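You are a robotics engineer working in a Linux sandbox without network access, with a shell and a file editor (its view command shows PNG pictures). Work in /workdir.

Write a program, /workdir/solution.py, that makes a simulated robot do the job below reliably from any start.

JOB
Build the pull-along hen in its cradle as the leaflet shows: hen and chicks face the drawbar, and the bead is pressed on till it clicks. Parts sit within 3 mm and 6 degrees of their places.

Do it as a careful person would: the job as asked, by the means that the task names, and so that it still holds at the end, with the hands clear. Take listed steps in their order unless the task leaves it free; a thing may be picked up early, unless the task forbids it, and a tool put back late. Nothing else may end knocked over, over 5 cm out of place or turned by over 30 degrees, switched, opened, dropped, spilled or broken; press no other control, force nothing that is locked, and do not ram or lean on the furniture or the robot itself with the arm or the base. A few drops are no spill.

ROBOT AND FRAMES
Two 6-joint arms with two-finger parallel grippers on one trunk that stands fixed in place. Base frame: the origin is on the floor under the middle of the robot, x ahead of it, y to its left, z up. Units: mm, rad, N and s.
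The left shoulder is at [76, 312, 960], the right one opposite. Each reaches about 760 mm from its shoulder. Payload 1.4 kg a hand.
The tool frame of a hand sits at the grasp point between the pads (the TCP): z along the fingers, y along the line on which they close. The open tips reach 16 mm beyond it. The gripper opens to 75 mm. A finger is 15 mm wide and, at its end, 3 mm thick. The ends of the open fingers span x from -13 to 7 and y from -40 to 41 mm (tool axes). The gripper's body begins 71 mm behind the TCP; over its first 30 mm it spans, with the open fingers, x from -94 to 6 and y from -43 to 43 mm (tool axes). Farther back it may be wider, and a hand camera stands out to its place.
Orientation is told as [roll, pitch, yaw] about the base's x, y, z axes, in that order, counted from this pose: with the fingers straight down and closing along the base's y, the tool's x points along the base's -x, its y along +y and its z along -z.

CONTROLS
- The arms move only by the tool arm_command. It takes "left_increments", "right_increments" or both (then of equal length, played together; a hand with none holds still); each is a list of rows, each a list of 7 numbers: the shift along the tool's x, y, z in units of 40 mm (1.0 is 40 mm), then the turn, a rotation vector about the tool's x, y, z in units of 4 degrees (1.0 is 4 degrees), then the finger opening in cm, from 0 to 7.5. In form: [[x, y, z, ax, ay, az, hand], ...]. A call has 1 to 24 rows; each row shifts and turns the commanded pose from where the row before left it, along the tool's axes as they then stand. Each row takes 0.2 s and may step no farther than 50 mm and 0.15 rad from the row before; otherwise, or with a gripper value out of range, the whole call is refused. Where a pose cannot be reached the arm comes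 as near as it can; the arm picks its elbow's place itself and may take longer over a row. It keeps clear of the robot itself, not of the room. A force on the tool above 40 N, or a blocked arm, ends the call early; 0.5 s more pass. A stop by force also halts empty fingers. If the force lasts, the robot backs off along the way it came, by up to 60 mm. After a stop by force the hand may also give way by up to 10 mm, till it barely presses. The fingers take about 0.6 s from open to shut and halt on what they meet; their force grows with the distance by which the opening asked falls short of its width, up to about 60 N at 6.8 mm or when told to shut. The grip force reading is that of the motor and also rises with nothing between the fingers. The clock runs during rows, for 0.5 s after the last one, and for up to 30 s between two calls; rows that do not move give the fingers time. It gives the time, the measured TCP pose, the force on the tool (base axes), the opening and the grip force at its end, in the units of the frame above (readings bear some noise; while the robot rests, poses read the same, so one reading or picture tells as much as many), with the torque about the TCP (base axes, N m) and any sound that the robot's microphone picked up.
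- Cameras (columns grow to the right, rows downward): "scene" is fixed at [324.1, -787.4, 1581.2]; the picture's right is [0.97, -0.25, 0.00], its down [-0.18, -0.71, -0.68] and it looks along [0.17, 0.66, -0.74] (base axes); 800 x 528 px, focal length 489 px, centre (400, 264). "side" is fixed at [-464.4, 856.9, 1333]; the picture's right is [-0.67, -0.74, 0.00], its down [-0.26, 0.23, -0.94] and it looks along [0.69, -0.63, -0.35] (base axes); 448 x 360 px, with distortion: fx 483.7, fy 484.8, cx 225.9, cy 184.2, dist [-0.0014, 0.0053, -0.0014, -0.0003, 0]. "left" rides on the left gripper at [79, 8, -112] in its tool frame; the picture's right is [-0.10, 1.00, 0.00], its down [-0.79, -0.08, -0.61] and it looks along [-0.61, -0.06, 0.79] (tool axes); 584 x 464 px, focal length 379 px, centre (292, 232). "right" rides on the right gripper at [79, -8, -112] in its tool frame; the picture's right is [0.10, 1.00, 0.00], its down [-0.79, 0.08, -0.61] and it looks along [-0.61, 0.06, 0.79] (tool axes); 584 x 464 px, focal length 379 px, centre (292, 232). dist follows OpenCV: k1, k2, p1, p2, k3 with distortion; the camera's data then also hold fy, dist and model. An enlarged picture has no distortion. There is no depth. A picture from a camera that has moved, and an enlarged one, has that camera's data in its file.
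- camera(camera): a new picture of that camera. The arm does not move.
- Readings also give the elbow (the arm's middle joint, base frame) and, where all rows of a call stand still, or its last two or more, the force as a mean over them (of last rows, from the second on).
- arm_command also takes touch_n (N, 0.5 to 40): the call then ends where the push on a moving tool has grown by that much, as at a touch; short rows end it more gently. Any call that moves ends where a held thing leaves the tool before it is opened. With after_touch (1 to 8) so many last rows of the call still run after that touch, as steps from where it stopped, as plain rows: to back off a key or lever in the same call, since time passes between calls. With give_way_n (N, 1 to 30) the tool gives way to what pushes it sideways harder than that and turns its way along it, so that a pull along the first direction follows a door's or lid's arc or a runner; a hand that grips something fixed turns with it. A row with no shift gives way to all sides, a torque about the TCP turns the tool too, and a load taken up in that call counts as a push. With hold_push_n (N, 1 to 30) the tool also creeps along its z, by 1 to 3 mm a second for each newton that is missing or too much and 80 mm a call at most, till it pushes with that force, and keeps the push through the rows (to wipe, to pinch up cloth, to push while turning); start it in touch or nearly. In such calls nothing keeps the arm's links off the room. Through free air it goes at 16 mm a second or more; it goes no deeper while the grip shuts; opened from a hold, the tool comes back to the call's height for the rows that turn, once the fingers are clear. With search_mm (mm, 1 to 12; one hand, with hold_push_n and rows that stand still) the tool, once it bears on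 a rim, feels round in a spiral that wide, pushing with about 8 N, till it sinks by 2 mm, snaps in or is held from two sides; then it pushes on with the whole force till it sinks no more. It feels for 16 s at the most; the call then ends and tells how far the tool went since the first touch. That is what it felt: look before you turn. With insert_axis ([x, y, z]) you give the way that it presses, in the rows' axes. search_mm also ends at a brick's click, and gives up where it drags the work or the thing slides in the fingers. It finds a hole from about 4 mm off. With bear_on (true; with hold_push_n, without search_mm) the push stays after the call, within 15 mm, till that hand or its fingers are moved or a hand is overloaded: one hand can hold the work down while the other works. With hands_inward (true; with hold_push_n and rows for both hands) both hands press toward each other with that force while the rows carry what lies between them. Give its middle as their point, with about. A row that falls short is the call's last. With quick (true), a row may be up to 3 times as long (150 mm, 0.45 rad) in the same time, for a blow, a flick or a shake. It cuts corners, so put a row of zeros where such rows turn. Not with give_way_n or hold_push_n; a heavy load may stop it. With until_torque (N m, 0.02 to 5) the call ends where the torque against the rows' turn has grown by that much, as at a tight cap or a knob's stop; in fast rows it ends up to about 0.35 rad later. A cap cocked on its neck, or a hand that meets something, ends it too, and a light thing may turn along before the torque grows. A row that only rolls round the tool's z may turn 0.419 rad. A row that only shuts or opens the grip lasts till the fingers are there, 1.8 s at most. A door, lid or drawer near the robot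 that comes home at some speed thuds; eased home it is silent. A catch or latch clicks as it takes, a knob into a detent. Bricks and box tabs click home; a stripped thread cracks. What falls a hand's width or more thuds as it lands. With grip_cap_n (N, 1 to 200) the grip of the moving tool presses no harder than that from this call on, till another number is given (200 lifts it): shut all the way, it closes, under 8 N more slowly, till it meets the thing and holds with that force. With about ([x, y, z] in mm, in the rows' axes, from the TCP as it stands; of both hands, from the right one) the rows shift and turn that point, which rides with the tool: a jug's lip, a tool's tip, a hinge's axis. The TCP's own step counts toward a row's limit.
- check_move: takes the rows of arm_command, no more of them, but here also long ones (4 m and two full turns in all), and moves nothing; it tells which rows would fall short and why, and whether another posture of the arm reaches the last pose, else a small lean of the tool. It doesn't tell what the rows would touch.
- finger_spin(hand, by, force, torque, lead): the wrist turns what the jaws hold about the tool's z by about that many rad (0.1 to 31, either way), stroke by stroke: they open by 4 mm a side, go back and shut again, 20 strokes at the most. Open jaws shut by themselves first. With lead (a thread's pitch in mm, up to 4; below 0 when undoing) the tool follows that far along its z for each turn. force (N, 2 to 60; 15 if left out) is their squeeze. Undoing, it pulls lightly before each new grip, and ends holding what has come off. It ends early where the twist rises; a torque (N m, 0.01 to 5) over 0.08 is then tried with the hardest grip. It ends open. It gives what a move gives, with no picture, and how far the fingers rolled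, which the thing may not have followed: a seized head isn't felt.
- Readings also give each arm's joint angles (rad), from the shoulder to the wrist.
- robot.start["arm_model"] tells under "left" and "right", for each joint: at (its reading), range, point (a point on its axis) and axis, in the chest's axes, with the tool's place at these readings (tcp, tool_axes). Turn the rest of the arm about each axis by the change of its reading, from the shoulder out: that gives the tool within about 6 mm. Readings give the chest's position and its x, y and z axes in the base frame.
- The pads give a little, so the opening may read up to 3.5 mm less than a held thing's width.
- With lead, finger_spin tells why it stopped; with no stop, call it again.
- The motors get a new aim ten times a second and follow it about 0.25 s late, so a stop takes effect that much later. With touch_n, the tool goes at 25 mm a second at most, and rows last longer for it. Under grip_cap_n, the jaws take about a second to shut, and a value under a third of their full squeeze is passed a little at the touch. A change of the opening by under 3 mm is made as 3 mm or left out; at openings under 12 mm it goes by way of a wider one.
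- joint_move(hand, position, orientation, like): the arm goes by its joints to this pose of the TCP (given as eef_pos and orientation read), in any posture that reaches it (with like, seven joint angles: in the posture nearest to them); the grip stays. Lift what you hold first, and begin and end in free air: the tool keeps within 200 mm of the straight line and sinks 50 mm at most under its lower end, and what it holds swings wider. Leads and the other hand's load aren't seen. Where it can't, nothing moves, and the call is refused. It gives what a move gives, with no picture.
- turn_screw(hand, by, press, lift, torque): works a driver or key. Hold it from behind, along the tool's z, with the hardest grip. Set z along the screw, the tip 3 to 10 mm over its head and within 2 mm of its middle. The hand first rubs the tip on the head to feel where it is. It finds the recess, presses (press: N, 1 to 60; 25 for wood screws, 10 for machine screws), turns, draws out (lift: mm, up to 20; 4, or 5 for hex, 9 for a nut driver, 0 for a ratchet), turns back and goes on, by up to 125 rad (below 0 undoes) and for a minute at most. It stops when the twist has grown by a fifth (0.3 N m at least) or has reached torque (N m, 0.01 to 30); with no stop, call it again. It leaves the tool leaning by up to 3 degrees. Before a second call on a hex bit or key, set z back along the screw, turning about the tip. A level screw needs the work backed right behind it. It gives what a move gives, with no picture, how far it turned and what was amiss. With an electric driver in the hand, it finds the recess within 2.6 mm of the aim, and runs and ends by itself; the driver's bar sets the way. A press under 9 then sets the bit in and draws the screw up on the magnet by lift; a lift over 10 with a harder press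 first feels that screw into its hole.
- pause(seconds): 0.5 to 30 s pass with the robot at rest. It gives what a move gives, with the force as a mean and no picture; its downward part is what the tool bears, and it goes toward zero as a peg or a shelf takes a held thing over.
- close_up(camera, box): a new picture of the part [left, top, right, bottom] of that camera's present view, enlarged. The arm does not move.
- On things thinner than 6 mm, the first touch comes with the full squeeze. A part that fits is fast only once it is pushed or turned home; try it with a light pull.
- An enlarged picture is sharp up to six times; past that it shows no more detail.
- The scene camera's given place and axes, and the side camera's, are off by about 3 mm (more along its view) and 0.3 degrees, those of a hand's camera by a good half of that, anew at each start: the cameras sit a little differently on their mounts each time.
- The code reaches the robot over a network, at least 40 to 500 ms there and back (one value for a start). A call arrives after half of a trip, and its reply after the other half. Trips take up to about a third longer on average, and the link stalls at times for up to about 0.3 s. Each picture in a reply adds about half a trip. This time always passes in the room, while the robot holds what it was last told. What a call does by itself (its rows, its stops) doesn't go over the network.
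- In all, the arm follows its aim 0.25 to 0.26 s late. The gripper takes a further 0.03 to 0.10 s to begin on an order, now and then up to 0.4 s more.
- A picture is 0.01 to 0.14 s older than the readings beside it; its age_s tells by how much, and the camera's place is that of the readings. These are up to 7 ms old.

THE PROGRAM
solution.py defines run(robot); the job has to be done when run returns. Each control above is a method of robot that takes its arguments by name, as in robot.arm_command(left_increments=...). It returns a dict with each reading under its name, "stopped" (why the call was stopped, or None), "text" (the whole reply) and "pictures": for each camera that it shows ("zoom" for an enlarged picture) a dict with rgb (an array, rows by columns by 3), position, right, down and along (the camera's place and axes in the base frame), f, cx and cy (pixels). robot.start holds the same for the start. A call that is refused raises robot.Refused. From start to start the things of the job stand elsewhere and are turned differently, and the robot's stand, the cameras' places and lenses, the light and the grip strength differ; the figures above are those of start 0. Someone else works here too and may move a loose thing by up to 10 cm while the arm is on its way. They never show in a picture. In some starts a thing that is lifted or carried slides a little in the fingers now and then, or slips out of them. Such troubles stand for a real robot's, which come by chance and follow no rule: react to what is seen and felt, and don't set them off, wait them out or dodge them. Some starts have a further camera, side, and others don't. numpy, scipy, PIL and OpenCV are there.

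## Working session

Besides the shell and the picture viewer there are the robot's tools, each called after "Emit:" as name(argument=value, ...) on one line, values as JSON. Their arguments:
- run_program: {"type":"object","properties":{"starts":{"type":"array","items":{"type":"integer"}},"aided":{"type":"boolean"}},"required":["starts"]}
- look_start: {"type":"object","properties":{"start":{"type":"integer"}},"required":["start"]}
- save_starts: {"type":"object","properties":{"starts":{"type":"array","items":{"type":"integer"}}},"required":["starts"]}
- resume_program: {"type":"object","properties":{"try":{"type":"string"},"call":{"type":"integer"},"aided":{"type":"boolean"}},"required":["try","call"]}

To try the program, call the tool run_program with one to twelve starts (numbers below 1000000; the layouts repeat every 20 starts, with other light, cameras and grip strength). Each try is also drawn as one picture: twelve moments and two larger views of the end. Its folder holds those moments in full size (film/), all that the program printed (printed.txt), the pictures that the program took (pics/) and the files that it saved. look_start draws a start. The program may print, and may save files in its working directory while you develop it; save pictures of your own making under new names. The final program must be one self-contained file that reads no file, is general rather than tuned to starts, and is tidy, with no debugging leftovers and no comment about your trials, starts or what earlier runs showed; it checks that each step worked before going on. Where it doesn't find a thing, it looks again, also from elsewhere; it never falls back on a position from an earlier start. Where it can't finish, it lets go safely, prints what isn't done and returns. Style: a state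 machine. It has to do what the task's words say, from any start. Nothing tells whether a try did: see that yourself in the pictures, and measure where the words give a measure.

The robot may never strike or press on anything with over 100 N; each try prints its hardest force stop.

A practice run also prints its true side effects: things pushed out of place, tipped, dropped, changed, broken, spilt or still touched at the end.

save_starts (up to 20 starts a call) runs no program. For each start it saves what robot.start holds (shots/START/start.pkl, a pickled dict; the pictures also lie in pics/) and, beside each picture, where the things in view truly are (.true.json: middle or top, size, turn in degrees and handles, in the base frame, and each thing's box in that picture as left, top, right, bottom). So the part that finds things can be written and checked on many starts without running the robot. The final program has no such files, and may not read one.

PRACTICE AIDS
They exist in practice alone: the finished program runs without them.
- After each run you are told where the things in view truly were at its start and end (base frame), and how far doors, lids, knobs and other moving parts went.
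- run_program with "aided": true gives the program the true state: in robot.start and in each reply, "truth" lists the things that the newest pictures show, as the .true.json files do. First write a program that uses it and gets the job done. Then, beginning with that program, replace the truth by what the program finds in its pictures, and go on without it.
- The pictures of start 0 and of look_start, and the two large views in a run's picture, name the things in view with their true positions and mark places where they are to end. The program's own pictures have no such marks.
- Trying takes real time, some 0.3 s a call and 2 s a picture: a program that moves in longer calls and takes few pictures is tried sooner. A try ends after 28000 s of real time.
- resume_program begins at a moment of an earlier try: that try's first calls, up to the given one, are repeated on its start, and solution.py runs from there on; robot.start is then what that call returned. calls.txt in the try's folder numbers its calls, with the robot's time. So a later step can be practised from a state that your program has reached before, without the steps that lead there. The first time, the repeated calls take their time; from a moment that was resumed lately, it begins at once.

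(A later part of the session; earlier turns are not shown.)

```bash
cd /workdir && cat src/e_vision.py src/f_belief.py
```

```text
# ---------------------------------------------------------------- seeing

NEAR = 12.0
OPPONENT = np.array([[0.45, 0.65, 0.35], [1.0, -1.0, 0.0], [0.4, 0.4, -0.8]], np.float32)


def hues(rgb):
    """Colour without brightness."""
    v = np.asarray(rgb, np.float32) + 8
    v = v / v.sum(-1, keepdims=True)
    return np.stack([v[..., 0] - v[..., 1], (v[..., 0] + v[..., 1] - 2 * v[..., 2]) * 0.58], -1)


PAINT_HUES = hues(list(PAINTS.values()))


def likeness(colour, paint):
    """How well hues match paints, 0 to 1; strength of colour counts less than its kind."""
    aim = PAINT_HUES[paint]
    strength = np.linalg.norm(aim, axis=-1) + 1e-6
    along = (colour * aim).sum(-1) / strength - strength
    across = (colour[..., 0] * aim[..., 1] - colour[..., 1] * aim[..., 0]) / strength
    return np.exp(-0.5 * ((along / (0.035 + 0.3 * strength)) ** 2
                          + (across / (0.028 + 0.12 * strength)) ** 2))


class View:
    """A picture, with the camera's place in whatever frame the things are given in."""

    def __init__(self, picture, pose=None, balance=(1, 1, 1)):
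        self.rgb = picture["rgb"].astype(np.float32) * np.asarray(balance, np.float32)
        self.height, self.width = self.rgb.shape[:2]
        self.f = picture["f"]
        self.centre = np.array([picture["cx"], picture["cy"]]) - 0.5
        self.pose = camera_pose(picture) if pose is None else pose

    def pixels(self, points):
        """Pixels of points in the camera's frame."""
        return self.centre + self.f * points[..., :2] / np.maximum(points[..., 2:], 1e-3)

    def project(self, points):
        return self.pixels(place(inv(self.pose), points))

    def on_level(self, pixels, height):
        rays = np.c_[(pixels - self.centre) / self.f, np.ones(len(pixels))] @ self.pose[:3, :3].T
        eye = self.pose[:3, 3]
        return eye + rays * ((height - eye[2]) / np.minimum(rays[:, 2], -1e-6))[:, None]

    def inside(self, pixels, margin=3):
        return np.all((pixels >= margin) & (pixels < [self.width - margin, self.height - margin]), -1)

    def sample(self, pixels):
        flat = pixels.reshape(len(pixels), -1, 2).astype(np.float32)
        got = cv2.remap(self.rgb, flat, None, cv2.INTER_LINEAR, borderMode=cv2.BORDER_REPLICATE)
        return got.reshape(pixels.shape[:-1] + (3,))


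def camera_pose(picture):
    u, _, vt = np.linalg.svd(np.column_stack([picture[k] for k in ("right", "down", "along")]))
    return frame(picture["position"], u @ vt)


def in_front(loop):
    """The part of a polygon that lies before the camera."""
    kept = []
    for a, b in zip(loop, np.roll(loop, -1, 0)):
        if a[2] >= NEAR:
            kept.append(a)
        if (a[2] >= NEAR) != (b[2] >= NEAR):
            kept.append(a + (b - a) * (NEAR - a[2]) / (b[2] - a[2]))
    return np.array(kept).reshape(-1, 3)


class Drawing:
    """What a view should show of some bodies, each a (shape, pose) pair."""

    def __init__(self, view, bodies, chosen=None, backdrop=None):
        self.view, self.bodies = view, bodies
        if backdrop is None:
            self.nearness = np.zeros((view.height, view.width), np.float32)
            self.face = np.zeros((view.height, view.width), np.int32)
            self.planes, self.owners, self.paints = [np.array([[0, 0, -1, -1e9]])], [[-1]], [[-1]]
        else:
            self.nearness, self.face = backdrop.nearness.copy(), backdrop.face.copy()
            self.planes, self.owners, self.paints = [backdrop.planes], [backdrop.owners], [backdrop.paints]
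        self.across = ((np.arange(view.width) - view.centre[0]) / view.f).astype(np.float32)
        self.down = ((np.arange(view.height) - view.centre[1]) / view.f).astype(np.float32)
        for number in range(len(bodies)) if chosen is None else chosen:
            self._draw(number, bodies[number][0], inv(view.pose) @ bodies[number][1])
        self.planes, self.owners, self.paints = map(np.concatenate, (self.planes, self.owners, self.paints))

    def _draw(self, number, shape, T):
        view = self.view
        points = place(T, shape.points)
        pixels = view.pixels(points)
        whole = points[:, 2].min() >= NEAR
        if points[:, 2].max() < NEAR or (whole and (
                np.any(pixels.max(0) < 0) or np.any(pixels.min(0) > [view.width, view.height]))):
            return
        normals = shape.normals @ T[:3, :3].T
        reach = (normals * place(T, shape.anchors)).sum(1)
        first = sum(len(planes) for planes in self.planes)
        self.planes.append(np.c_[normals, reach])
        self.owners.append(np.full(len(reach), number))
        self.paints.append(shape.paints)
        fixed = np.round(np.clip(pixels, -1e6, 1e6) * 16).astype(np.int32)
        for face in np.nonzero(reach < -1e-6)[0]:
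            loops = shape.loops[face]
            if whole or points[loops[0], 2].min() >= NEAR:
                polygons = [fixed[loop] for loop in loops]
            else:
                polygons = [np.round(view.pixels(in_front(points[loop])) * 16).astype(np.int32)
                            for loop in loops]
                polygons = [p for p in polygons if len(p)]
                if not polygons:
                    continue
            u, v, w, h = cv2.boundingRect(polygons[0])
            u0, v0 = max(u >> 4, 0), max(v >> 4, 0)
            u1, v1 = min(((u + w) >> 4) + 2, view.width), min(((v + h) >> 4) + 2, view.height)
            if u0 >= u1 or v0 >= v1:
                continue
            mask = np.zeros((v1 - v0, u1 - u0), np.uint8)
            corner = np.array([u0 << 4, v0 << 4], np.int32)
            cv2.fillPoly(mask, [p - corner for p in polygons], 1, shift=4)
            a, b, c = (normals[face] / reach[face]).tolist()
            near = a * self.across[u0:u1] + (b * self.down[v0:v1, None] + c)
            np.minimum(near, 1 / max(points[loops[0], 2].min(), NEAR), out=near)
            box = np.s_[v0:v1, u0:u1]
            wins = (near > self.nearness[box]) & mask.view(bool)
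            self.nearness[box][wins] = near[wins]
            self.face[box][wins] = first + face

    def at(self, pixels):
        """The face that lies in front at each pixel."""
        u, v = np.moveaxis(np.round(np.clip(pixels, -1, 1e5)).astype(int), -1, 0)
        return self.face[np.clip(v, 0, self.view.height - 1), np.clip(u, 0, self.view.width - 1)]

    def edges(self, number, spacing=5.0, most=700):
        """Points along the edges of one body that should be seen, as a dict of arrays."""
        view = self.view
        shape, pose = self.bodies[number]
        T = inv(view.pose) @ pose
        points = place(T, shape.points)
        facing = ((shape.normals @ T[:3, :3].T) * place(T, shape.anchors)).sum(1) < 0
        first, second = facing[shape.edge_faces].T
        chosen = np.nonzero(((first != second) | (first & second & shape.sharp))
                            & ~shape.plain[shape.edge_faces[:, 0]])[0]
        ends = points[shape.edges[chosen]]
        length = np.linalg.norm(ends[:, 1] - ends[:, 0], axis=1)
        seen = np.linalg.norm(np.diff(view.pixels(ends), axis=1)[:, 0], axis=1)
        seen = np.minimum(seen, length * view.f / 40)
        count = np.where(seen < 2.0, 0, np.maximum(1, np.round(seen / spacing))).astype(int)
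        edge = np.repeat(chosen, count)
        share = np.concatenate([(np.arange(n) + 0.5) / n for n in count if n] + [np.zeros(0)])
        a, b = points[shape.edges[edge, 0]], points[shape.edges[edge, 1]]
        p = a + (b - a) * share[:, None]
        pixel = view.pixels(p)
        tangent = unit(view.pixels(p + 1e-3 * (b - a)) - pixel + 1e-12)
        flipped = ~first[edge]
        normal = np.c_[-tangent[:, 1], tangent[:, 0]] * np.where(flipped, -1, 1)[:, None]
        paint = shape.paints[shape.edge_faces[edge, flipped.astype(int)]]
        outline = first[edge] != second[edge]
        inner, outer = pixel - 2.0 * normal, pixel + 2.0 * normal
        beyond = self.paints[self.at(outer)]
        good = (p[:, 2] > 2 * NEAR) & view.inside(pixel) & (self.owners[self.at(inner)] == number)
        for side in (-4.5, -1.5, 1.5, 4.5):
            probe = pixel + side * normal
            plane = self.planes[self.at(probe)]
            clear = (plane[:, :3] * p).sum(1) - plane[:, 3] > -0.15 - (abs(side) + 1) * p[:, 2] / view.f
            good &= clear | ((abs(side) > 2) & (self.owners[self.at(probe)] == number))
        kept = np.nonzero(good)[0]
        kept = kept[np.linspace(0, len(kept) - 1, min(most, len(kept))).astype(int)]
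        found = dict(point=place(inv(T), p), pixel=pixel, normal=normal, paint=paint, depth=p[:, 2],
                     outline=outline & (beyond != paint), edge=edge, share=share)
        return {key: value[kept] for key, value in found.items()}


def edge_scores(view, edges, reach, blur=1.0):
    """For each edge point, how much like that edge the picture is at steps across it."""
    step = 0.5 * blur
    side = int(np.ceil(reach / step)) + 8
    steps = np.arange(-side, side + 1) * step
    normal = edges["normal"]
    tangent = np.c_[normal[:, 1], -normal[:, 0]]
    line = edges["pixel"][:, None] + steps[None, :, None] * normal[:, None]
    colour = np.mean([view.sample(line + t * blur * tangent[:, None]) for t in (-1.5, 0, 1.5)], 0)
    taps = np.arange(-4, 5, dtype=np.float32)
    kernel = taps * np.exp(-taps ** 2 / (2 * 1.5 ** 2))
    slope = cv2.filter2D(colour @ OPPONENT.T, -1, kernel[None] / np.abs(kernel).sum() * 2)
    strength = np.linalg.norm(slope, axis=2)[:, 8:-8]
    hue = hues(cv2.blur(colour, (3, 1)))
    match = likeness(hue, edges["paint"][:, None])
    inner, outer = match[:, 3:-13], match[:, 13:-3]
    contrast = strength / (colour.mean(2)[:, 8:-8] * 0.08 + 5)
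    score = np.tanh(contrast) * (0.08 + inner)
    score *= np.where(edges["outline"][:, None], 0.45 + np.maximum(inner - outer, 0), 0.1 + 0.6 * outer)
    return steps[8:-8], strength, score


def edge_candidates(view, edges, reach, blur=1.0, keep=3):
    """The best few places across each edge point where an edge is seen, and their scores."""
    steps, strength, score = edge_scores(view, edges, reach + blur, blur)
    before, here, after = strength[:, :-2], strength[:, 1:-1], strength[:, 2:]
    score = score[:, 1:-1] * ((here >= before) & (here > after))
    where = steps[1:-1] + 0.25 * blur * (before - after) / np.minimum(before - 2 * here + after, -1e-6)
    best = np.argsort(-score, 1)[:, :keep]
    return np.take_along_axis(where, best, 1), np.take_along_axis(score, best, 1)


def best_shift(view, edges, reach, stride=2.0, blur=1.5):
    """The shift in the picture that lays an outline best on what is seen."""
    chosen = np.nonzero(edges["outline"])[0]
    chosen = chosen[np.linspace(0, len(chosen) - 1, min(160, len(chosen))).astype(int)]
    steps = np.arange(-int(reach / stride), int(reach / stride) + 1) * stride
    shifts = np.stack(np.meshgrid(steps, steps), -1).reshape(-1, 2)
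    shifts = shifts[np.linalg.norm(shifts, axis=1) <= reach]
    at = edges["pixel"][chosen, None] + shifts
    across = max(2.0, stride) * edges["normal"][chosen, None]
    inner, outer = view.sample(at - across), view.sample(at + across)
    paint = edges["paint"][chosen, None]
    contrast = np.linalg.norm((inner - outer) @ OPPONENT.T, axis=2) / (inner.mean(2) * 0.15 + 10)
    within, without = likeness(hues(inner), paint), likeness(hues(outer), paint)
    score = np.tanh(contrast) * (0.08 + within) * (0.45 + np.maximum(within - without, 0))
    total = score.mean(0) * (1 - 0.2 * (shifts ** 2).sum(1) / reach ** 2)
    return shifts[total.argmax()]


def motion_rows(view, T, edges):
    """How each edge point moves across its edge (px) with a small step of the body's frame T."""
    C = inv(view.pose) @ T
    p = place(C, edges["point"])
    pull = np.c_[edges["normal"], -(edges["normal"] * p[:, :2]).sum(1) / p[:, 2]] * view.f / p[:, 2:]
    pull = pull @ C[:3, :3]
    return np.c_[pull, np.cross(edges["point"], pull)]


def match(where, score, moved, width):
    """Each edge point's miss (px) to its likeliest candidate, and that match's weight."""
    miss = where - moved[:, None]
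    merit = score / (1 + (miss / width) ** 2) ** 2
    best = merit.argmax(1)[:, None]
    return np.take_along_axis(miss, best, 1)[:, 0], np.take_along_axis(merit, best, 1)[:, 0]


class Fit:
    """Lays some bodies, which move as one, on the edges seen in a view.

    pivot is a frame that moves with them, and covariance tells how far it may be off along its
    own axes. The result is pose, where the pivot is seen; information and pull are what the
    picture alone says about it; support is the share of the outline that was found.
    """

    def __init__(self, view, bodies, movers, pivot, covariance):
        self.view, self.bodies, self.movers = view, bodies, list(movers)
        self.prior = np.linalg.inv(covariance)
        self.start = self.pose = pivot
        self.information, self.pull = np.zeros((6, 6)), np.zeros(6)
        self.expected, self.count, self.support = 0, 0, 0.0
        self.backdrop = Drawing(view, bodies, set(range(len(bodies))) - set(self.movers))
        edges = self._edges()
        self.expected = int(edges["outline"].sum())
        if self.expected < 6:
            return
        rows = motion_rows(view, pivot, edges)
        doubt = np.sqrt(np.percentile(((rows @ covariance) * rows).sum(1), 80))
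        if doubt > 4:
            self._jump(edges, rows, min(3 * doubt, 90))
        stages = [(12, 1.5, 3.5)] * (1 + (doubt > 12)) + [(6, 1.2, 2.0), (3, 1.0, 0.8)]
        for reach, blur, width in stages:
            if doubt > reach / 6 or reach < 10:
                self._refine(edges if self.pose is pivot else self._edges(), reach, blur, width)

    def _edges(self):
        motion = self.pose @ inv(self.start)
        bodies = [(shape, motion @ T if i in self.movers else T)
                  for i, (shape, T) in enumerate(self.bodies)]
        drawing = Drawing(self.view, bodies, self.movers, self.backdrop)
        parts = [drawing.edges(i) for i in self.movers]
        for i, edges in zip(self.movers, parts):
            edges["point"] = place(inv(self.pose) @ bodies[i][1], edges["point"])
        return {key: np.concatenate([p[key] for p in parts]) for key in parts[0]}

    def _step(self, information, pull):
        return np.linalg.solve(information + self.prior, pull + self.prior @ offset(self.pose, self.start))

    def _jump(self, edges, rows, reach):
        shift = best_shift(self.view, edges, reach, max(2.0, reach / 18))
        weight = 2.0 / len(rows)
        self.pose = nudged(self.pose, self._step(weight * rows.T @ rows,
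                                                 weight * rows.T @ (edges["normal"] @ shift)))

    def _refine(self, edges, reach, blur, width):
        if width > 3:
            edges = {key: value[edges["outline"]] for key, value in edges.items()}
        if edges["outline"].sum() < 4:
            self.count, self.support = 0, 0.0
            return
        where, score = edge_candidates(self.view, edges, reach, blur)
        rows = motion_rows(self.view, self.pose, edges)
        # A whole outline may seem a little too wide or too narrow; that tells nothing of its distance.
        swell = edges["outline"] * np.hypot(0.3, 0.08 * self.view.f / edges["depth"])
        moved = np.zeros(len(rows))
        for blur_of_match in np.geomspace(0.7 * reach, width, 7):
            miss, merit = match(where, score, moved, blur_of_match)
            weight = 0.5 * merit / (0.5 * blur_of_match + 0.4) ** 2
            seen = miss + moved
            link, size = rows.T @ (weight * swell), 1 + weight @ swell ** 2
            information = rows.T @ (rows * weight[:, None]) - np.outer(link, link) / size
            pull = rows.T @ (weight * seen) - link * (weight @ (swell * seen)) / size
            step = self._step(information, pull)
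            moved = rows @ step
            moved += swell * (weight @ (swell * (seen - moved))) / size
        self.information = information
        self.pull = pull + information @ offset(self.start, self.pose)
        self.pose = nudged(self.pose, step)
        hit = match(where, score, moved, 2.0)[1] > 0.12
        self.count = int((hit & edges["outline"]).sum())
        self.support = self.count / edges["outline"].sum()


# ---------------------------------------------------------------- estimating

class Belief:
    """One Kalman filter over the errors of the arms, the cameras and the things."""

    def __init__(self):
        self.x, self.P = np.zeros(0), np.zeros((0, 0))

    def add(self, sigma):
        self.x = np.r_[self.x, np.zeros(len(sigma))]
        self.P = block_diag(self.P, np.diag(sigma ** 2))
        return np.arange(len(self.x) - len(sigma), len(self.x))

    def fade(self, index, keep, sigma):
        """Keeps a share of what is known of some errors, and adds new doubt."""
        keep = np.ones(len(index)) * keep
        self.x[index] *= keep
        self.P[index] *= keep[:, None]
        self.P[:, index] *= keep
        self.P[index, index] += sigma ** 2

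    def restate(self, index, rows):
        """Lets some errors stand for a sum of others from now on."""
        change = np.eye(len(self.x))
        change[index] = rows
        self.P = change @ self.P @ change.T
        self.x[index] = 0

    def learn(self, rows, information, pull, floor):
        """Takes in a measurement of rows @ x that is never better than floor."""
        damping = np.linalg.inv(np.eye(len(rows)) + information * floor ** 2)
        information, pull = damping @ information, damping @ pull
        across = self.P @ rows.T
        gain = across @ np.linalg.inv(np.eye(len(rows)) + information @ rows @ across)
        self.x += gain @ pull
        self.P -= gain @ information @ across.T
        self.P = (self.P + self.P.T) / 2


class Node:
    """A frame that rides on another, or on the floor, at a roughly known place."""

    def __init__(self, belief, parent, base, sigma):
        self.belief, self.parent, self.base = belief, parent, base
        self.index = belief.add(sigma)

    def put(self, parent, base, sigma):
        self.parent, self.base = parent, base
        self.belief.fade(self.index, 0, sigma)

    def loosen(self, sigma):
        self.belief.fade(self.index, 1, sigma)

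    def pass_to(self, parent):
        """Rides on another frame from now on, where it is."""
        pose = self.pose
        self.belief.restate(self.index, relative_rows(self, parent, pose))
        self.parent, self.base = parent, pose if parent is None else inv(parent.pose) @ pose

    @property
    def local(self):
        return nudged(self.base, self.belief.x[self.index])

    @property
    def pose(self):
        return self.local if self.parent is None else self.parent.pose @ self.local

    def rows(self):
        """How the frame's twist follows the errors."""
        rows = np.zeros((6, len(self.belief.x))) if self.parent is None else self.parent.rows()
        rows[:, self.index] += twists(self.pose)
        return rows


def relative_rows(node, other, at):
    """How a frame on one node moves against another node with the errors, along its own axes."""
    return twists(inv(at)) @ (node.rows() - (0 if other is None else other.rows()))


def doubt_between(node, other, at):
    rows = relative_rows(node, other, at)
    return rows @ node.belief.P @ rows.T
```

```bash
cd /workdir && cat src/g_arm.py src/h_cell.py src/i_plan.py
```

```text
# ---------------------------------------------------------------- moving

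ARM_FOOT = np.array([60.0, 300.0, 0.0])
MID_POSTURE = np.array([0.3, 0.7, 1.2, 0.9, 1.57, 0.0])
JOINT_ZERO_SIGMA = np.array([1.0, 1.0, 1.0, 2.5, 2.5, 3.0]) * DEGREE
JOINT_WANDER = np.array([0.04, 0.03, 0.03, 0.05, 0.07, 0.06]) * DEGREE
JOINT_SAG = np.array([0.0, 1.05, 0.5, -0.5, 0.0, 0.0]) * DEGREE
JOINT_PLAY = 0.125 * DEGREE
FOOT_TILT, WRIST_SAG = -1.75 * DEGREE, 0.85 * DEGREE
ROW_UNITS = np.array([40, 40, 40, 4 * DEGREE, 4 * DEGREE, 4 * DEGREE])
WIDE_OPEN = 75.0


class Arm:
    """One arm. Its poses are where the tool truly is: the readings, less the errors learnt so far."""

    def __init__(self, robot, belief, side):
        self.robot, self.belief, self.side = robot, belief, side
        foot = robot.start["chest position"] + ARM_FOOT * [1, 1 if side == "left" else -1, 1]
        self.chain = Chain(side, np.round(foot))
        self.index = belief.add(np.r_[JOINT_WANDER, JOINT_ZERO_SIGMA, np.full(12, 0.35 * DEGREE),
                                      spread(4, 0.3), spread(1.5, 0.25), spread(1.5, 0.25)])
        self.q, self.play, self.aim = None, 0.0, None
        self.note(robot.start)
        self.opening = self.gap

    def note(self, reply):
        axes = Rotation.from_euler("xyz", reply[self.side + "_orientation"]).as_matrix() @ HAND_DOWN
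        self.read = frame(reply[self.side + "_eef_pos"], axes)
        self.gap = reply[self.side + "_finger_gap"]
        q = self.chain.solve(self.read)[0]
        if self.q is not None:
            self.play = np.clip(self.play + q[0] - self.q[0], -JOINT_PLAY, JOINT_PLAY)
            keep = np.exp(-np.abs(q - self.q).max() / 0.15)
            self.belief.fade(self.index[:6], keep, JOINT_WANDER * np.sqrt(1 - keep ** 2))
        self.q = q

    def _model(self, q, play):
        """The true tool frame as seen from the read one, and its twist for each error."""
        x = self.belief.x[self.index]
        _, axes, read = self.chain.joints(q)
        waves = np.array([np.ones(6), np.ones(6), np.sin(q) - np.sin(MID_POSTURE),
                          np.cos(q) - np.cos(MID_POSTURE)])
        bent = q + JOINT_SAG + (x[:24].reshape(4, 6) * waves).sum(0)
        bent[0] -= play
        bent[4] += WRIST_SAG * (read[1, 2] * -axes[4, 0] + read[0, 2] * axes[4, 1])
        points, axes, T = self.chain.joints(bent)
        screws = np.c_[np.cross(points, axes), axes].T
        mounts = [frame(points[0])] + [frame(points[k], tool_axes(points[k] - points[k - 1], axes[1]))
                                       for k in (2, 4)]
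        columns = np.hstack([screws * wave for wave in waves] + [twists(M) for M in mounts])
        twist = columns[:, 24:] @ x[24:] + columns[:, 28] * FOOT_TILT
        true = frame(T[:3, 3] + twist[:3] + np.cross(twist[3:], T[:3, 3]), rot(twist[3:]) @ T[:3, :3])
        return inv(read) @ true, columns

    @property
    def pose(self):
        return self.read @ self._model(self.q, self.play)[0]

    def rows(self):
        rows = np.zeros((6, len(self.belief.x)))
        rows[:, self.index] = self._model(self.q, self.play)[1]
        return rows

    def pose_at(self, q):
        return self.chain.tool(q) @ self._model(q, 0.0)[0]

    def reading_for(self, T, play=0.0, rounds=3):
        read = T
        for _ in range(rounds):
            read = T @ inv(self._model(self.chain.solve(read)[0], play)[0])
        return read

    def solve(self, T):
        """Joint readings for a true pose, and the room left to the arm's limits."""
        return self.chain.solve(self.reading_for(T, rounds=2))

    def _send(self, rows, **options):
        reply = self.robot.arm_command(**{self.side + "_increments": rows}, **options)
        self.note(reply)
        self.said = reply["text"]
        return reply["stopped"]

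    def drive(self, readings, pace=30.0, pressing=False, **options):
        """Moves through poses given as readings. Returns why it was stopped, if it was.

        While pressing, the next move starts from the pose that was asked for, not the one reached.
        """
        here, rows = self.read if self.aim is None else self.aim, []
        for goal in readings:
            distance, angle = apart(here, goal)
            count = int(max(1, np.ceil(max(distance / pace, angle / min(8.0, pace / 4)))))
            way = [between(here, goal, k / count) for k in range(count + 1)]
            rows += [[*(offset(a, b) / ROW_UNITS), self.opening / 10] for a, b in zip(way, way[1:])]
            here = goal
        stopped = None
        for first in range(0, len(rows), 24):
            stopped = stopped or self._send(rows[first:first + 24], **options)
        self.aim = here if pressing and not stopped else None
        return stopped

    def go(self, *poses, **how):
        """Moves in straight lines, taking up the play of the first joint where it turns back."""
        readings, play = [], self.play
        heading = self.q[0] - play
        for T in poses:
            wanted = self.solve(T)[0][0]
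            if abs(wanted - heading) > 0.35 * JOINT_PLAY:
                play, heading = JOINT_PLAY * np.sign(wanted - heading), wanted
            readings.append(self.reading_for(T, play))
        return self.drive(readings, **how)

    def miss(self, T, point=(0, 0, 0)):
        """How far a point on the tool is from where it would be at T, and the turn left."""
        pose = self.pose
        return place(pose, point) - place(T, point), apart(pose, T)[1]

    def settle(self, T, point=(0, 0, 0), within=0.6, tries=5, pace=15.0):
        """Goes to a pose, and again as long as friction leaves the tool off it."""
        for _ in range(tries):
            off, angle = self.miss(T, point)
            if np.linalg.norm(off) < within and angle < 1.2 * within:
                return True
            if self.go(T, pace=pace):
                return False
        return np.linalg.norm(self.miss(T, point)[0]) < 3 * within

    def relax(self):
        """Stops pressing."""
        if self.aim is not None:
            self.drive([self.read])

    def spread_to(self, opening):
        self.opening = float(np.clip(opening, 0, WIDE_OPEN))
        self._send([[0, 0, 0, 0, 0, 0, self.opening / 10]], grip_cap_n=200)

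    def shut(self, force):
        self.opening = 0.0
        self._send([[0, 0, 0, 0, 0, 0, 0]], grip_cap_n=force)
        self._send([[0, 0, 0, 0, 0, 0, 0]] * 2)


# ---------------------------------------------------------------- the cell

TABLE = 740.0
PICTURE_FLOOR = spread(0.12, 0.05)


class Thing(Node):
    """A part or a fixture, with its shape."""

    def __init__(self, belief, kind, parent, base, sigma):
        super().__init__(belief, parent, base, sigma)
        self.kind, self.shape = kind, SHAPES[kind]
        self.known = True


class Camera(Node):
    def __init__(self, belief, name, picture, arm=None):
        if arm is None:
            super().__init__(belief, None, camera_pose(picture), spread([3, 3, 6], 0.3))
        else:
            super().__init__(belief, arm, inv(arm.read) @ camera_pose(picture), spread(2, 0.2))
        self.name, self.balance = name, None
        self.lens = View(picture)

    def view(self, picture):
        if self.balance is None:
            self.balance = white_balance(View(picture, self.pose))
        return View(picture, self.pose, (1, 1, 1) if self.balance is None else self.balance)


def white_balance(view):
    """Gains that make the table grey, or None if too little of it is seen."""
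    spots = np.array([(x, y, TABLE) for x in range(350, 760, 10) for y in range(-600, 450, 10)])
    pixels = view.project(spots)
    pixels = pixels[view.inside(pixels)]
    if len(pixels) < 200:
        return None
    colours = view.sample(pixels[:, None])[:, 0]
    colours = colours[(np.linalg.norm(hues(colours), axis=1) < 0.13)
                      & (colours.mean(1) > 0.6 * np.percentile(colours.mean(1), 80))]
    if len(colours) < 100:
        return None
    grey = np.median(colours, 0)
    return grey.mean() / grey * [1.03, 1.0, 0.97]


class Cell:
    """The robot, the things on the table, and what is known of them."""

    def __init__(self, robot):
        self.robot, self.belief = robot, Belief()
        self.arms = {side: Arm(robot, self.belief, side) for side in ("left", "right")}
        self.cameras = {name: Camera(self.belief, name, picture, self.arms.get(name))
                        for name, picture in robot.start["pictures"].items()}
        self.things = []

    def add(self, kind, parent, base, sigma):
        self.things.append(Thing(self.belief, kind, parent, base, sigma))
        return self.things[-1]

    def riding_on(self, node):
        """A thing and all that it carries."""
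        return [node] + [t for child in self.things if child.parent is node for t in self.riding_on(child)]

    def bodies(self):
        """Everything that can be seen, by its owner."""
        owned = [(thing, thing.shape, thing.pose) for thing in self.things if thing.known]
        for arm in self.arms.values():
            owned += [(arm, shape, pose) for shape, pose in arm_bodies(arm)]
        return [owner for owner, _, _ in owned], [(shape, pose) for _, shape, pose in owned]

    def snap(self, name, around=None):
        """A new picture; enlarged to the given points, if there are any."""
        camera = self.cameras[name]
        if around is None:
            return camera, camera.view(self.robot.camera(camera=name)["pictures"][name])
        lens = camera.lens
        size = np.array([lens.width, lens.height])
        pixels = lens.pixels(place(inv(camera.pose), around))
        half = size / 2 * np.clip(1.15 * (np.ptp(pixels, axis=0) / size).max(), 1 / 6, 1)
        middle = np.clip((pixels.min(0) + pixels.max(0)) / 2, half, size - half)
        box = [int(round(v)) for v in (*(middle - half), *(middle + half))]
        return camera, camera.view(self.robot.close_up(camera=name, box=box)["pictures"]["zoom"])

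    def fit(self, shot, node, group=None, slack=spread(0.3, 0.2)):
        """Looks for a node's things near where they should be."""
        camera, view = shot
        view.pose = camera.pose
        owners, bodies = self.bodies()
        group = [node] if group is None else group
        movers = [i for i, owner in enumerate(owners) if owner in group]
        pivot = node.pose
        return Fit(view, bodies, movers, pivot, 1.5 * doubt_between(node, camera, pivot) + np.diag(slack ** 2))

    def measure(self, shot, node, group=None, support=0.7, count=15):
        """Fits a node's things in a picture and learns from it. Tells whether they were seen."""
        fit = self.fit(shot, node, group)
        if fit.support < support or fit.count < count:
            return False
        rows = relative_rows(node, shot[0], fit.start)
        self.belief.learn(rows, fit.information, fit.pull, PICTURE_FLOOR)
        return True


# ---------------------------------------------------------------- keeping clear

TIP = 16.0
CAMERA_AT = np.array([79.0, 0.0, -112.0])


def finger_at(z):
    """The finger's span along the tool's x, and its inner and outer face, at some z."""
    return [np.interp(-z, -FINGER[:, 0], column) for column in FINGER[:, 1:].T]


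def fill_hand():
    """Balls that fill a shut hand: middle, radius, and the way each goes as the hand opens."""
    balls, z = [], TIP - 1.3
    while z > -58:
        back, front, inner, outer = finger_at(z)
        r = (outer - inner) / 2
        for x in np.linspace(back + r, front - 0.8 * r, int((front - back) / (1.3 * r)) + 1):
            balls += [(x, side * (inner + r), z, 1.05 * r, side) for side in (1, -1)]
        z -= 1.2 * r
    balls += [(x, y, z, 18, 0) for x in (-83, -57, -31, -5) for y in (-35, 0, 35) for z in (-70, -90)]
    balls += [(-44, 0, z, 42, 0) for z in (-125, -160, -195)]
    balls += [(*CAMERA_AT, 28, 0), (45, 0, -112, 16, 0), (15, 0, -112, 16, 0)]
    return np.array(balls)


HAND = fill_hand()


def hand_balls(tools, gaps):
    """The hand's balls (x, y, z, radius) for some tool poses and openings."""
    local = HAND[:, :3] + np.multiply.outer(np.asarray(gaps) / 2, np.outer(HAND[:, 4], Y))
    middles = local @ np.swapaxes(tools[..., :3, :3], -1, -2) + tools[..., None, :3, 3]
    return np.concatenate([middles, np.broadcast_to(HAND[:, 3:4], middles.shape[:-1] + (1,))], -1)


def limb_balls(arm, q):
    joints = arm.chain.joints(q)[0]
    return np.vstack([np.c_[np.linspace(joints[k], joints[k + 1], count), np.full(count, radius)]
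                      for k, count, radius in ((1, 7, 48), (2, 8, 40), (3, 3, 44))])


def arm_balls(arm, tool, gap):
    return np.vstack([hand_balls(tool, gap), limb_balls(arm, arm.chain.solve(tool)[0])])


def between_balls(these, those):
    """The least distance between two sets of balls; the first may be a stack of sets."""
    these, those = these[..., these.reshape(-1, *these.shape[-2:])[0, :, 3] > 3, :], those[those[:, 3] > 3]
    far = np.linalg.norm(these[..., None, :3] - those[:, :3], axis=-1)
    return (far - these[..., None, 3] - those[:, 3]).min((-1, -2))


class Obstacles:
    """The table and some things on it."""

    def __init__(self, things):
        self.fine, self.coarse = (
            cKDTree(np.concatenate([place(t.pose, getattr(t.shape, grain)) for t in things]),
                    balanced_tree=False, compact_nodes=False) for grain in ("cloud", "sparse"))

    def clearance(self, balls, most=6.0):
        """The least room around each set of balls."""
        room = np.minimum(balls[..., 2] - balls[..., 3] - TABLE, most)
        radii = balls.reshape(-1, *balls.shape[-2:])[0, :, 3]
        for tree, low, high in ((self.fine, 0, 4), (self.fine, 4, 8), (self.coarse, 8, 20),
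                                (self.coarse, 20, 99)):
            chosen = (radii > low) & (radii <= high)
            if chosen.any():
                far = tree.query(balls[..., chosen, :3], eps=0.05,
                                 distance_upper_bound=radii[chosen].max() + most)[0]
                room[..., chosen] = np.minimum(room[..., chosen], far - radii[chosen])
        return room.min(-1)


# ---------------------------------------------------------------- choosing grips

def slanted(degrees):
    """A direction in the plane of an upright part, from its front round to its top."""
    return turn(X, degrees) @ Y


# For each kind: a point between the fingers, the line on which they close, and a cost.
PINCHES = {
    "wheel": [((x, 0, 0), Y, 0.25 * abs(x)) for x in (0, 2, 4)] + [((0, 0, 21), X, 1.5)],
    "pin": [((0, 0, 27), Y, 0), ((0, 0, 30), Y, 0.5)],
    "bar": [((0, y, 5.5), X, cost) for y, cost in ((8, 0.3), (19, 0), (32, 0.3))],
    "bead": [((0, 0, 12.5), Y, 0)],
    "hen": [((0, y, z), X, 0) for y, z in ((40, 106), (-20, 66), (18, 72), (44, 60), (-46, 62))]
           + [((x, 5, 46.5), Y, 2) for x in (-19, 19)] + [((0, 45, 105.3), Y, 5)],
    "wing": [((0, y, z), X, 0) for y, z in ((4, 10), (17, 9), (-18, 7), (2, -11))]
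            + [((0, -0.6, 8), slanted(-9), 2), ((0, 6.3, -1), slanted(80), 1),
               ((0, 1, -0.5), slanted(97), 1.5), ((0, 4, 1), slanted(52), 2.5),
               ((0, 0, 2), slanted(22), 2.5)],
    "teal": [((0, -2, 42), X, 0), ((0, -1, 26), X, 0.3), ((0, -2, 39.4), Y, 1)],
    "orange": [((0, -11, 42), X, 0), ((0, -4, 26), X, 0.3), ((0, -9.5, 37.4), slanted(21), 1)],
    "blue": [((0, -18, 31), X, 0), ((0, -7, 19), X, 0.3), ((0, -12, 26), slanted(50), 1),
             ((0, -8, 20), slanted(33), 1.5)],
    "comb": [((0, 0.4, 13), X, 0), ((0, 0.4, 9.5), Y, 1.5)],
    "chick": [((0, 7.5, 36), X, 0), ((0, 0, 15), X, 0), ((0, 0, 15.5), Y, 2), ((0, 1, 30), slanted(10), 3)],
}
GRIP_DEPTHS = ((4.5, 0.8), (8.0, 0.0), (13.0, 0.2))


class Grips:
    """Some ways to hold a part: tool frames in its own frame, their widths and their costs."""

    def __init__(self, frames, widths, costs):
        self.frames, self.widths, self.costs = np.array(frames), np.array(widths), np.array(costs)


@lru_cache(None)
def grips_for(kind):
    """Every approach to every pinch with which the pads meet the part at that pinch first."""
    found = []
    for point, closing, cost in PINCHES[kind]:
        cloud = SHAPES[kind].cloud - point
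        across = cloud @ closing
        on_line = across[np.linalg.norm(cloud - np.outer(across, closing), axis=1) < 2.2]
        low, high = on_line.min(), on_line.max()
        beyond = cloud[(across > high + 0.8) | (across < low - 0.8)]
        excess = np.abs(beyond @ closing - (low + high) / 2) - (high - low) / 2
        start = unit(np.cross(closing, Y if abs(closing[0]) > 0.5 else X))
        for angle, side, (depth, extra) in product(range(0, 360, 6), (1, -1), GRIP_DEPTHS):
            axes = tool_axes(turn(closing, angle) @ start, side * closing)
            pad = np.array([np.mean(finger_at(TIP - depth)[:2]) * 0.7, 0, TIP - depth])
            x, _, z = (beyond @ axes + pad).T
            back, front, inner, _ = finger_at(z)
            if np.any((z < TIP + 1) & (x > back - 1) & (x < front + 1) & (excess > inner + 0.8)):
                continue
            tool = frame(point + closing * (low + high) / 2 - axes @ pad, axes)
            local = place(inv(tool), SHAPES[kind].sparse)
            if local[:, 2].min() > -46 or not np.any((local[:, 2] < -46) & (local[:, 0] > -100)
                                                    & ((local[:, 0] < 12) | (local[:, 2] < -90))):
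                found.append((tool, high - low, cost + extra))
    return Grips(*zip(*found))


@lru_cache(None)
def likenesses(kind):
    """The turns that leave a part looking the same."""
    if kind == "wheel":
        return np.array([frame(R=turn(X, a) @ turn(Z, b)) for a in range(0, 360, 12) for b in (0, 180)])
    if kind in ("pin", "bead"):
        return np.array([frame(R=turn(Z, a)) for a in range(0, 360, 12)])
    if kind == "bar":
        return np.array([frame(), frame([0, 0, 8.9], turn(Y, 180))])
    return np.eye(4)[None]


BACK_OFF, HOVER = 32.0, 7.0
TAKING_PLAY, LEAVING_PLAY = 10.0, 7.0
LEAST_ROOM = 7.0


class Stop:
    """What it costs one arm to take or leave a part somewhere, by grip and by the part's pose.

    way is the shift that frees the part there. Clearance is only worked out when asked for.
    """

    def __init__(self, arm, grips, poses, costs, way, play, obstacles, least=0.4):
        self.grips, self.way, self.play, self.obstacles, self.least = grips, way, play, obstacles, least
        self.tools = poses[None] @ grips.frames[:, None]
        self.cost = np.full(self.tools.shape[:2], np.inf)
        self.checked = np.zeros(self.cost.shape, bool)
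        sane = (self.tools[..., 2, 2] < 0.25) & (self.tools[..., 2, :] @ [*CAMERA_AT, 1] > TABLE + 28)
        tools = self.tools[sane]
        q, room = arm.chain.solve(tools)
        for other in (frame(way) @ tools, tools @ frame(-BACK_OFF * Z)):
            room = np.minimum(room, arm.chain.solve(other)[1] + 3)
        strain = 0.35 * (q[:, 4] - np.pi / 2) ** 2 + 0.1 * q[:, 5] ** 2 + 0.8 * (1 + tools[:, 2, 2])
        self.cost[sane] = np.where(room > LEAST_ROOM + 4 * (least - 0.4),
                                   3 * np.exp((LEAST_ROOM - np.maximum(room, 0)) / 8) + strain, np.inf)
        self.cost += costs

    def check(self, grips, poses):
        fresh = ~self.checked[grips, poses]
        grips, poses = grips[fresh], poses[fresh]
        self.checked[grips, poses] = True
        tools, shut = self.tools[grips, poses], self.grips.widths[grips] - 1.5
        wide = shut + 1.5 + self.play
        room = np.full(len(grips), 6.0)
        for at, gaps in ((tools, wide), (tools, shut), (tools @ frame(-0.4 * BACK_OFF * Z), wide),
                         (tools @ frame(-BACK_OFF * Z), wide), (frame(self.way / 2) @ tools, shut),
                         (frame(self.way) @ tools, shut)):
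            left = room > self.least
            if left.any():
                room[left] = np.minimum(room[left], self.obstacles.clearance(hand_balls(at[left], gaps[left])))
        self.cost[grips, poses] += np.where(room > self.least, 6 * np.exp(-room / 1.6), np.inf)


def best_grip(grips, stops, limit=np.inf):
    """The cheapest grip for some stops: its cost, its number, and the pose chosen at each stop."""
    for effort in count():
        hoped = [stop.cost + ~stop.checked * 0.02 * effort for stop in stops]
        total = grips.costs + sum(cost.min(1) for cost in hoped)
        order = np.argsort(total)[:60]
        order = order[total[order] < limit]
        if not len(order):
            return np.inf, None, None
        chosen = [cost[order].argmin(1) for cost in hoped]
        if all(stop.checked[order[0], poses[0]] for stop, poses in zip(stops, chosen)):
            return total[order[0]], order[0], [poses[0] for poses in chosen]
        for stop, poses in zip(stops[::-1], chosen[::-1]):
            stop.check(order, poses)
            left = np.isfinite(stop.cost[order, poses])
            order, chosen[0] = order[left], chosen[0][left]
```

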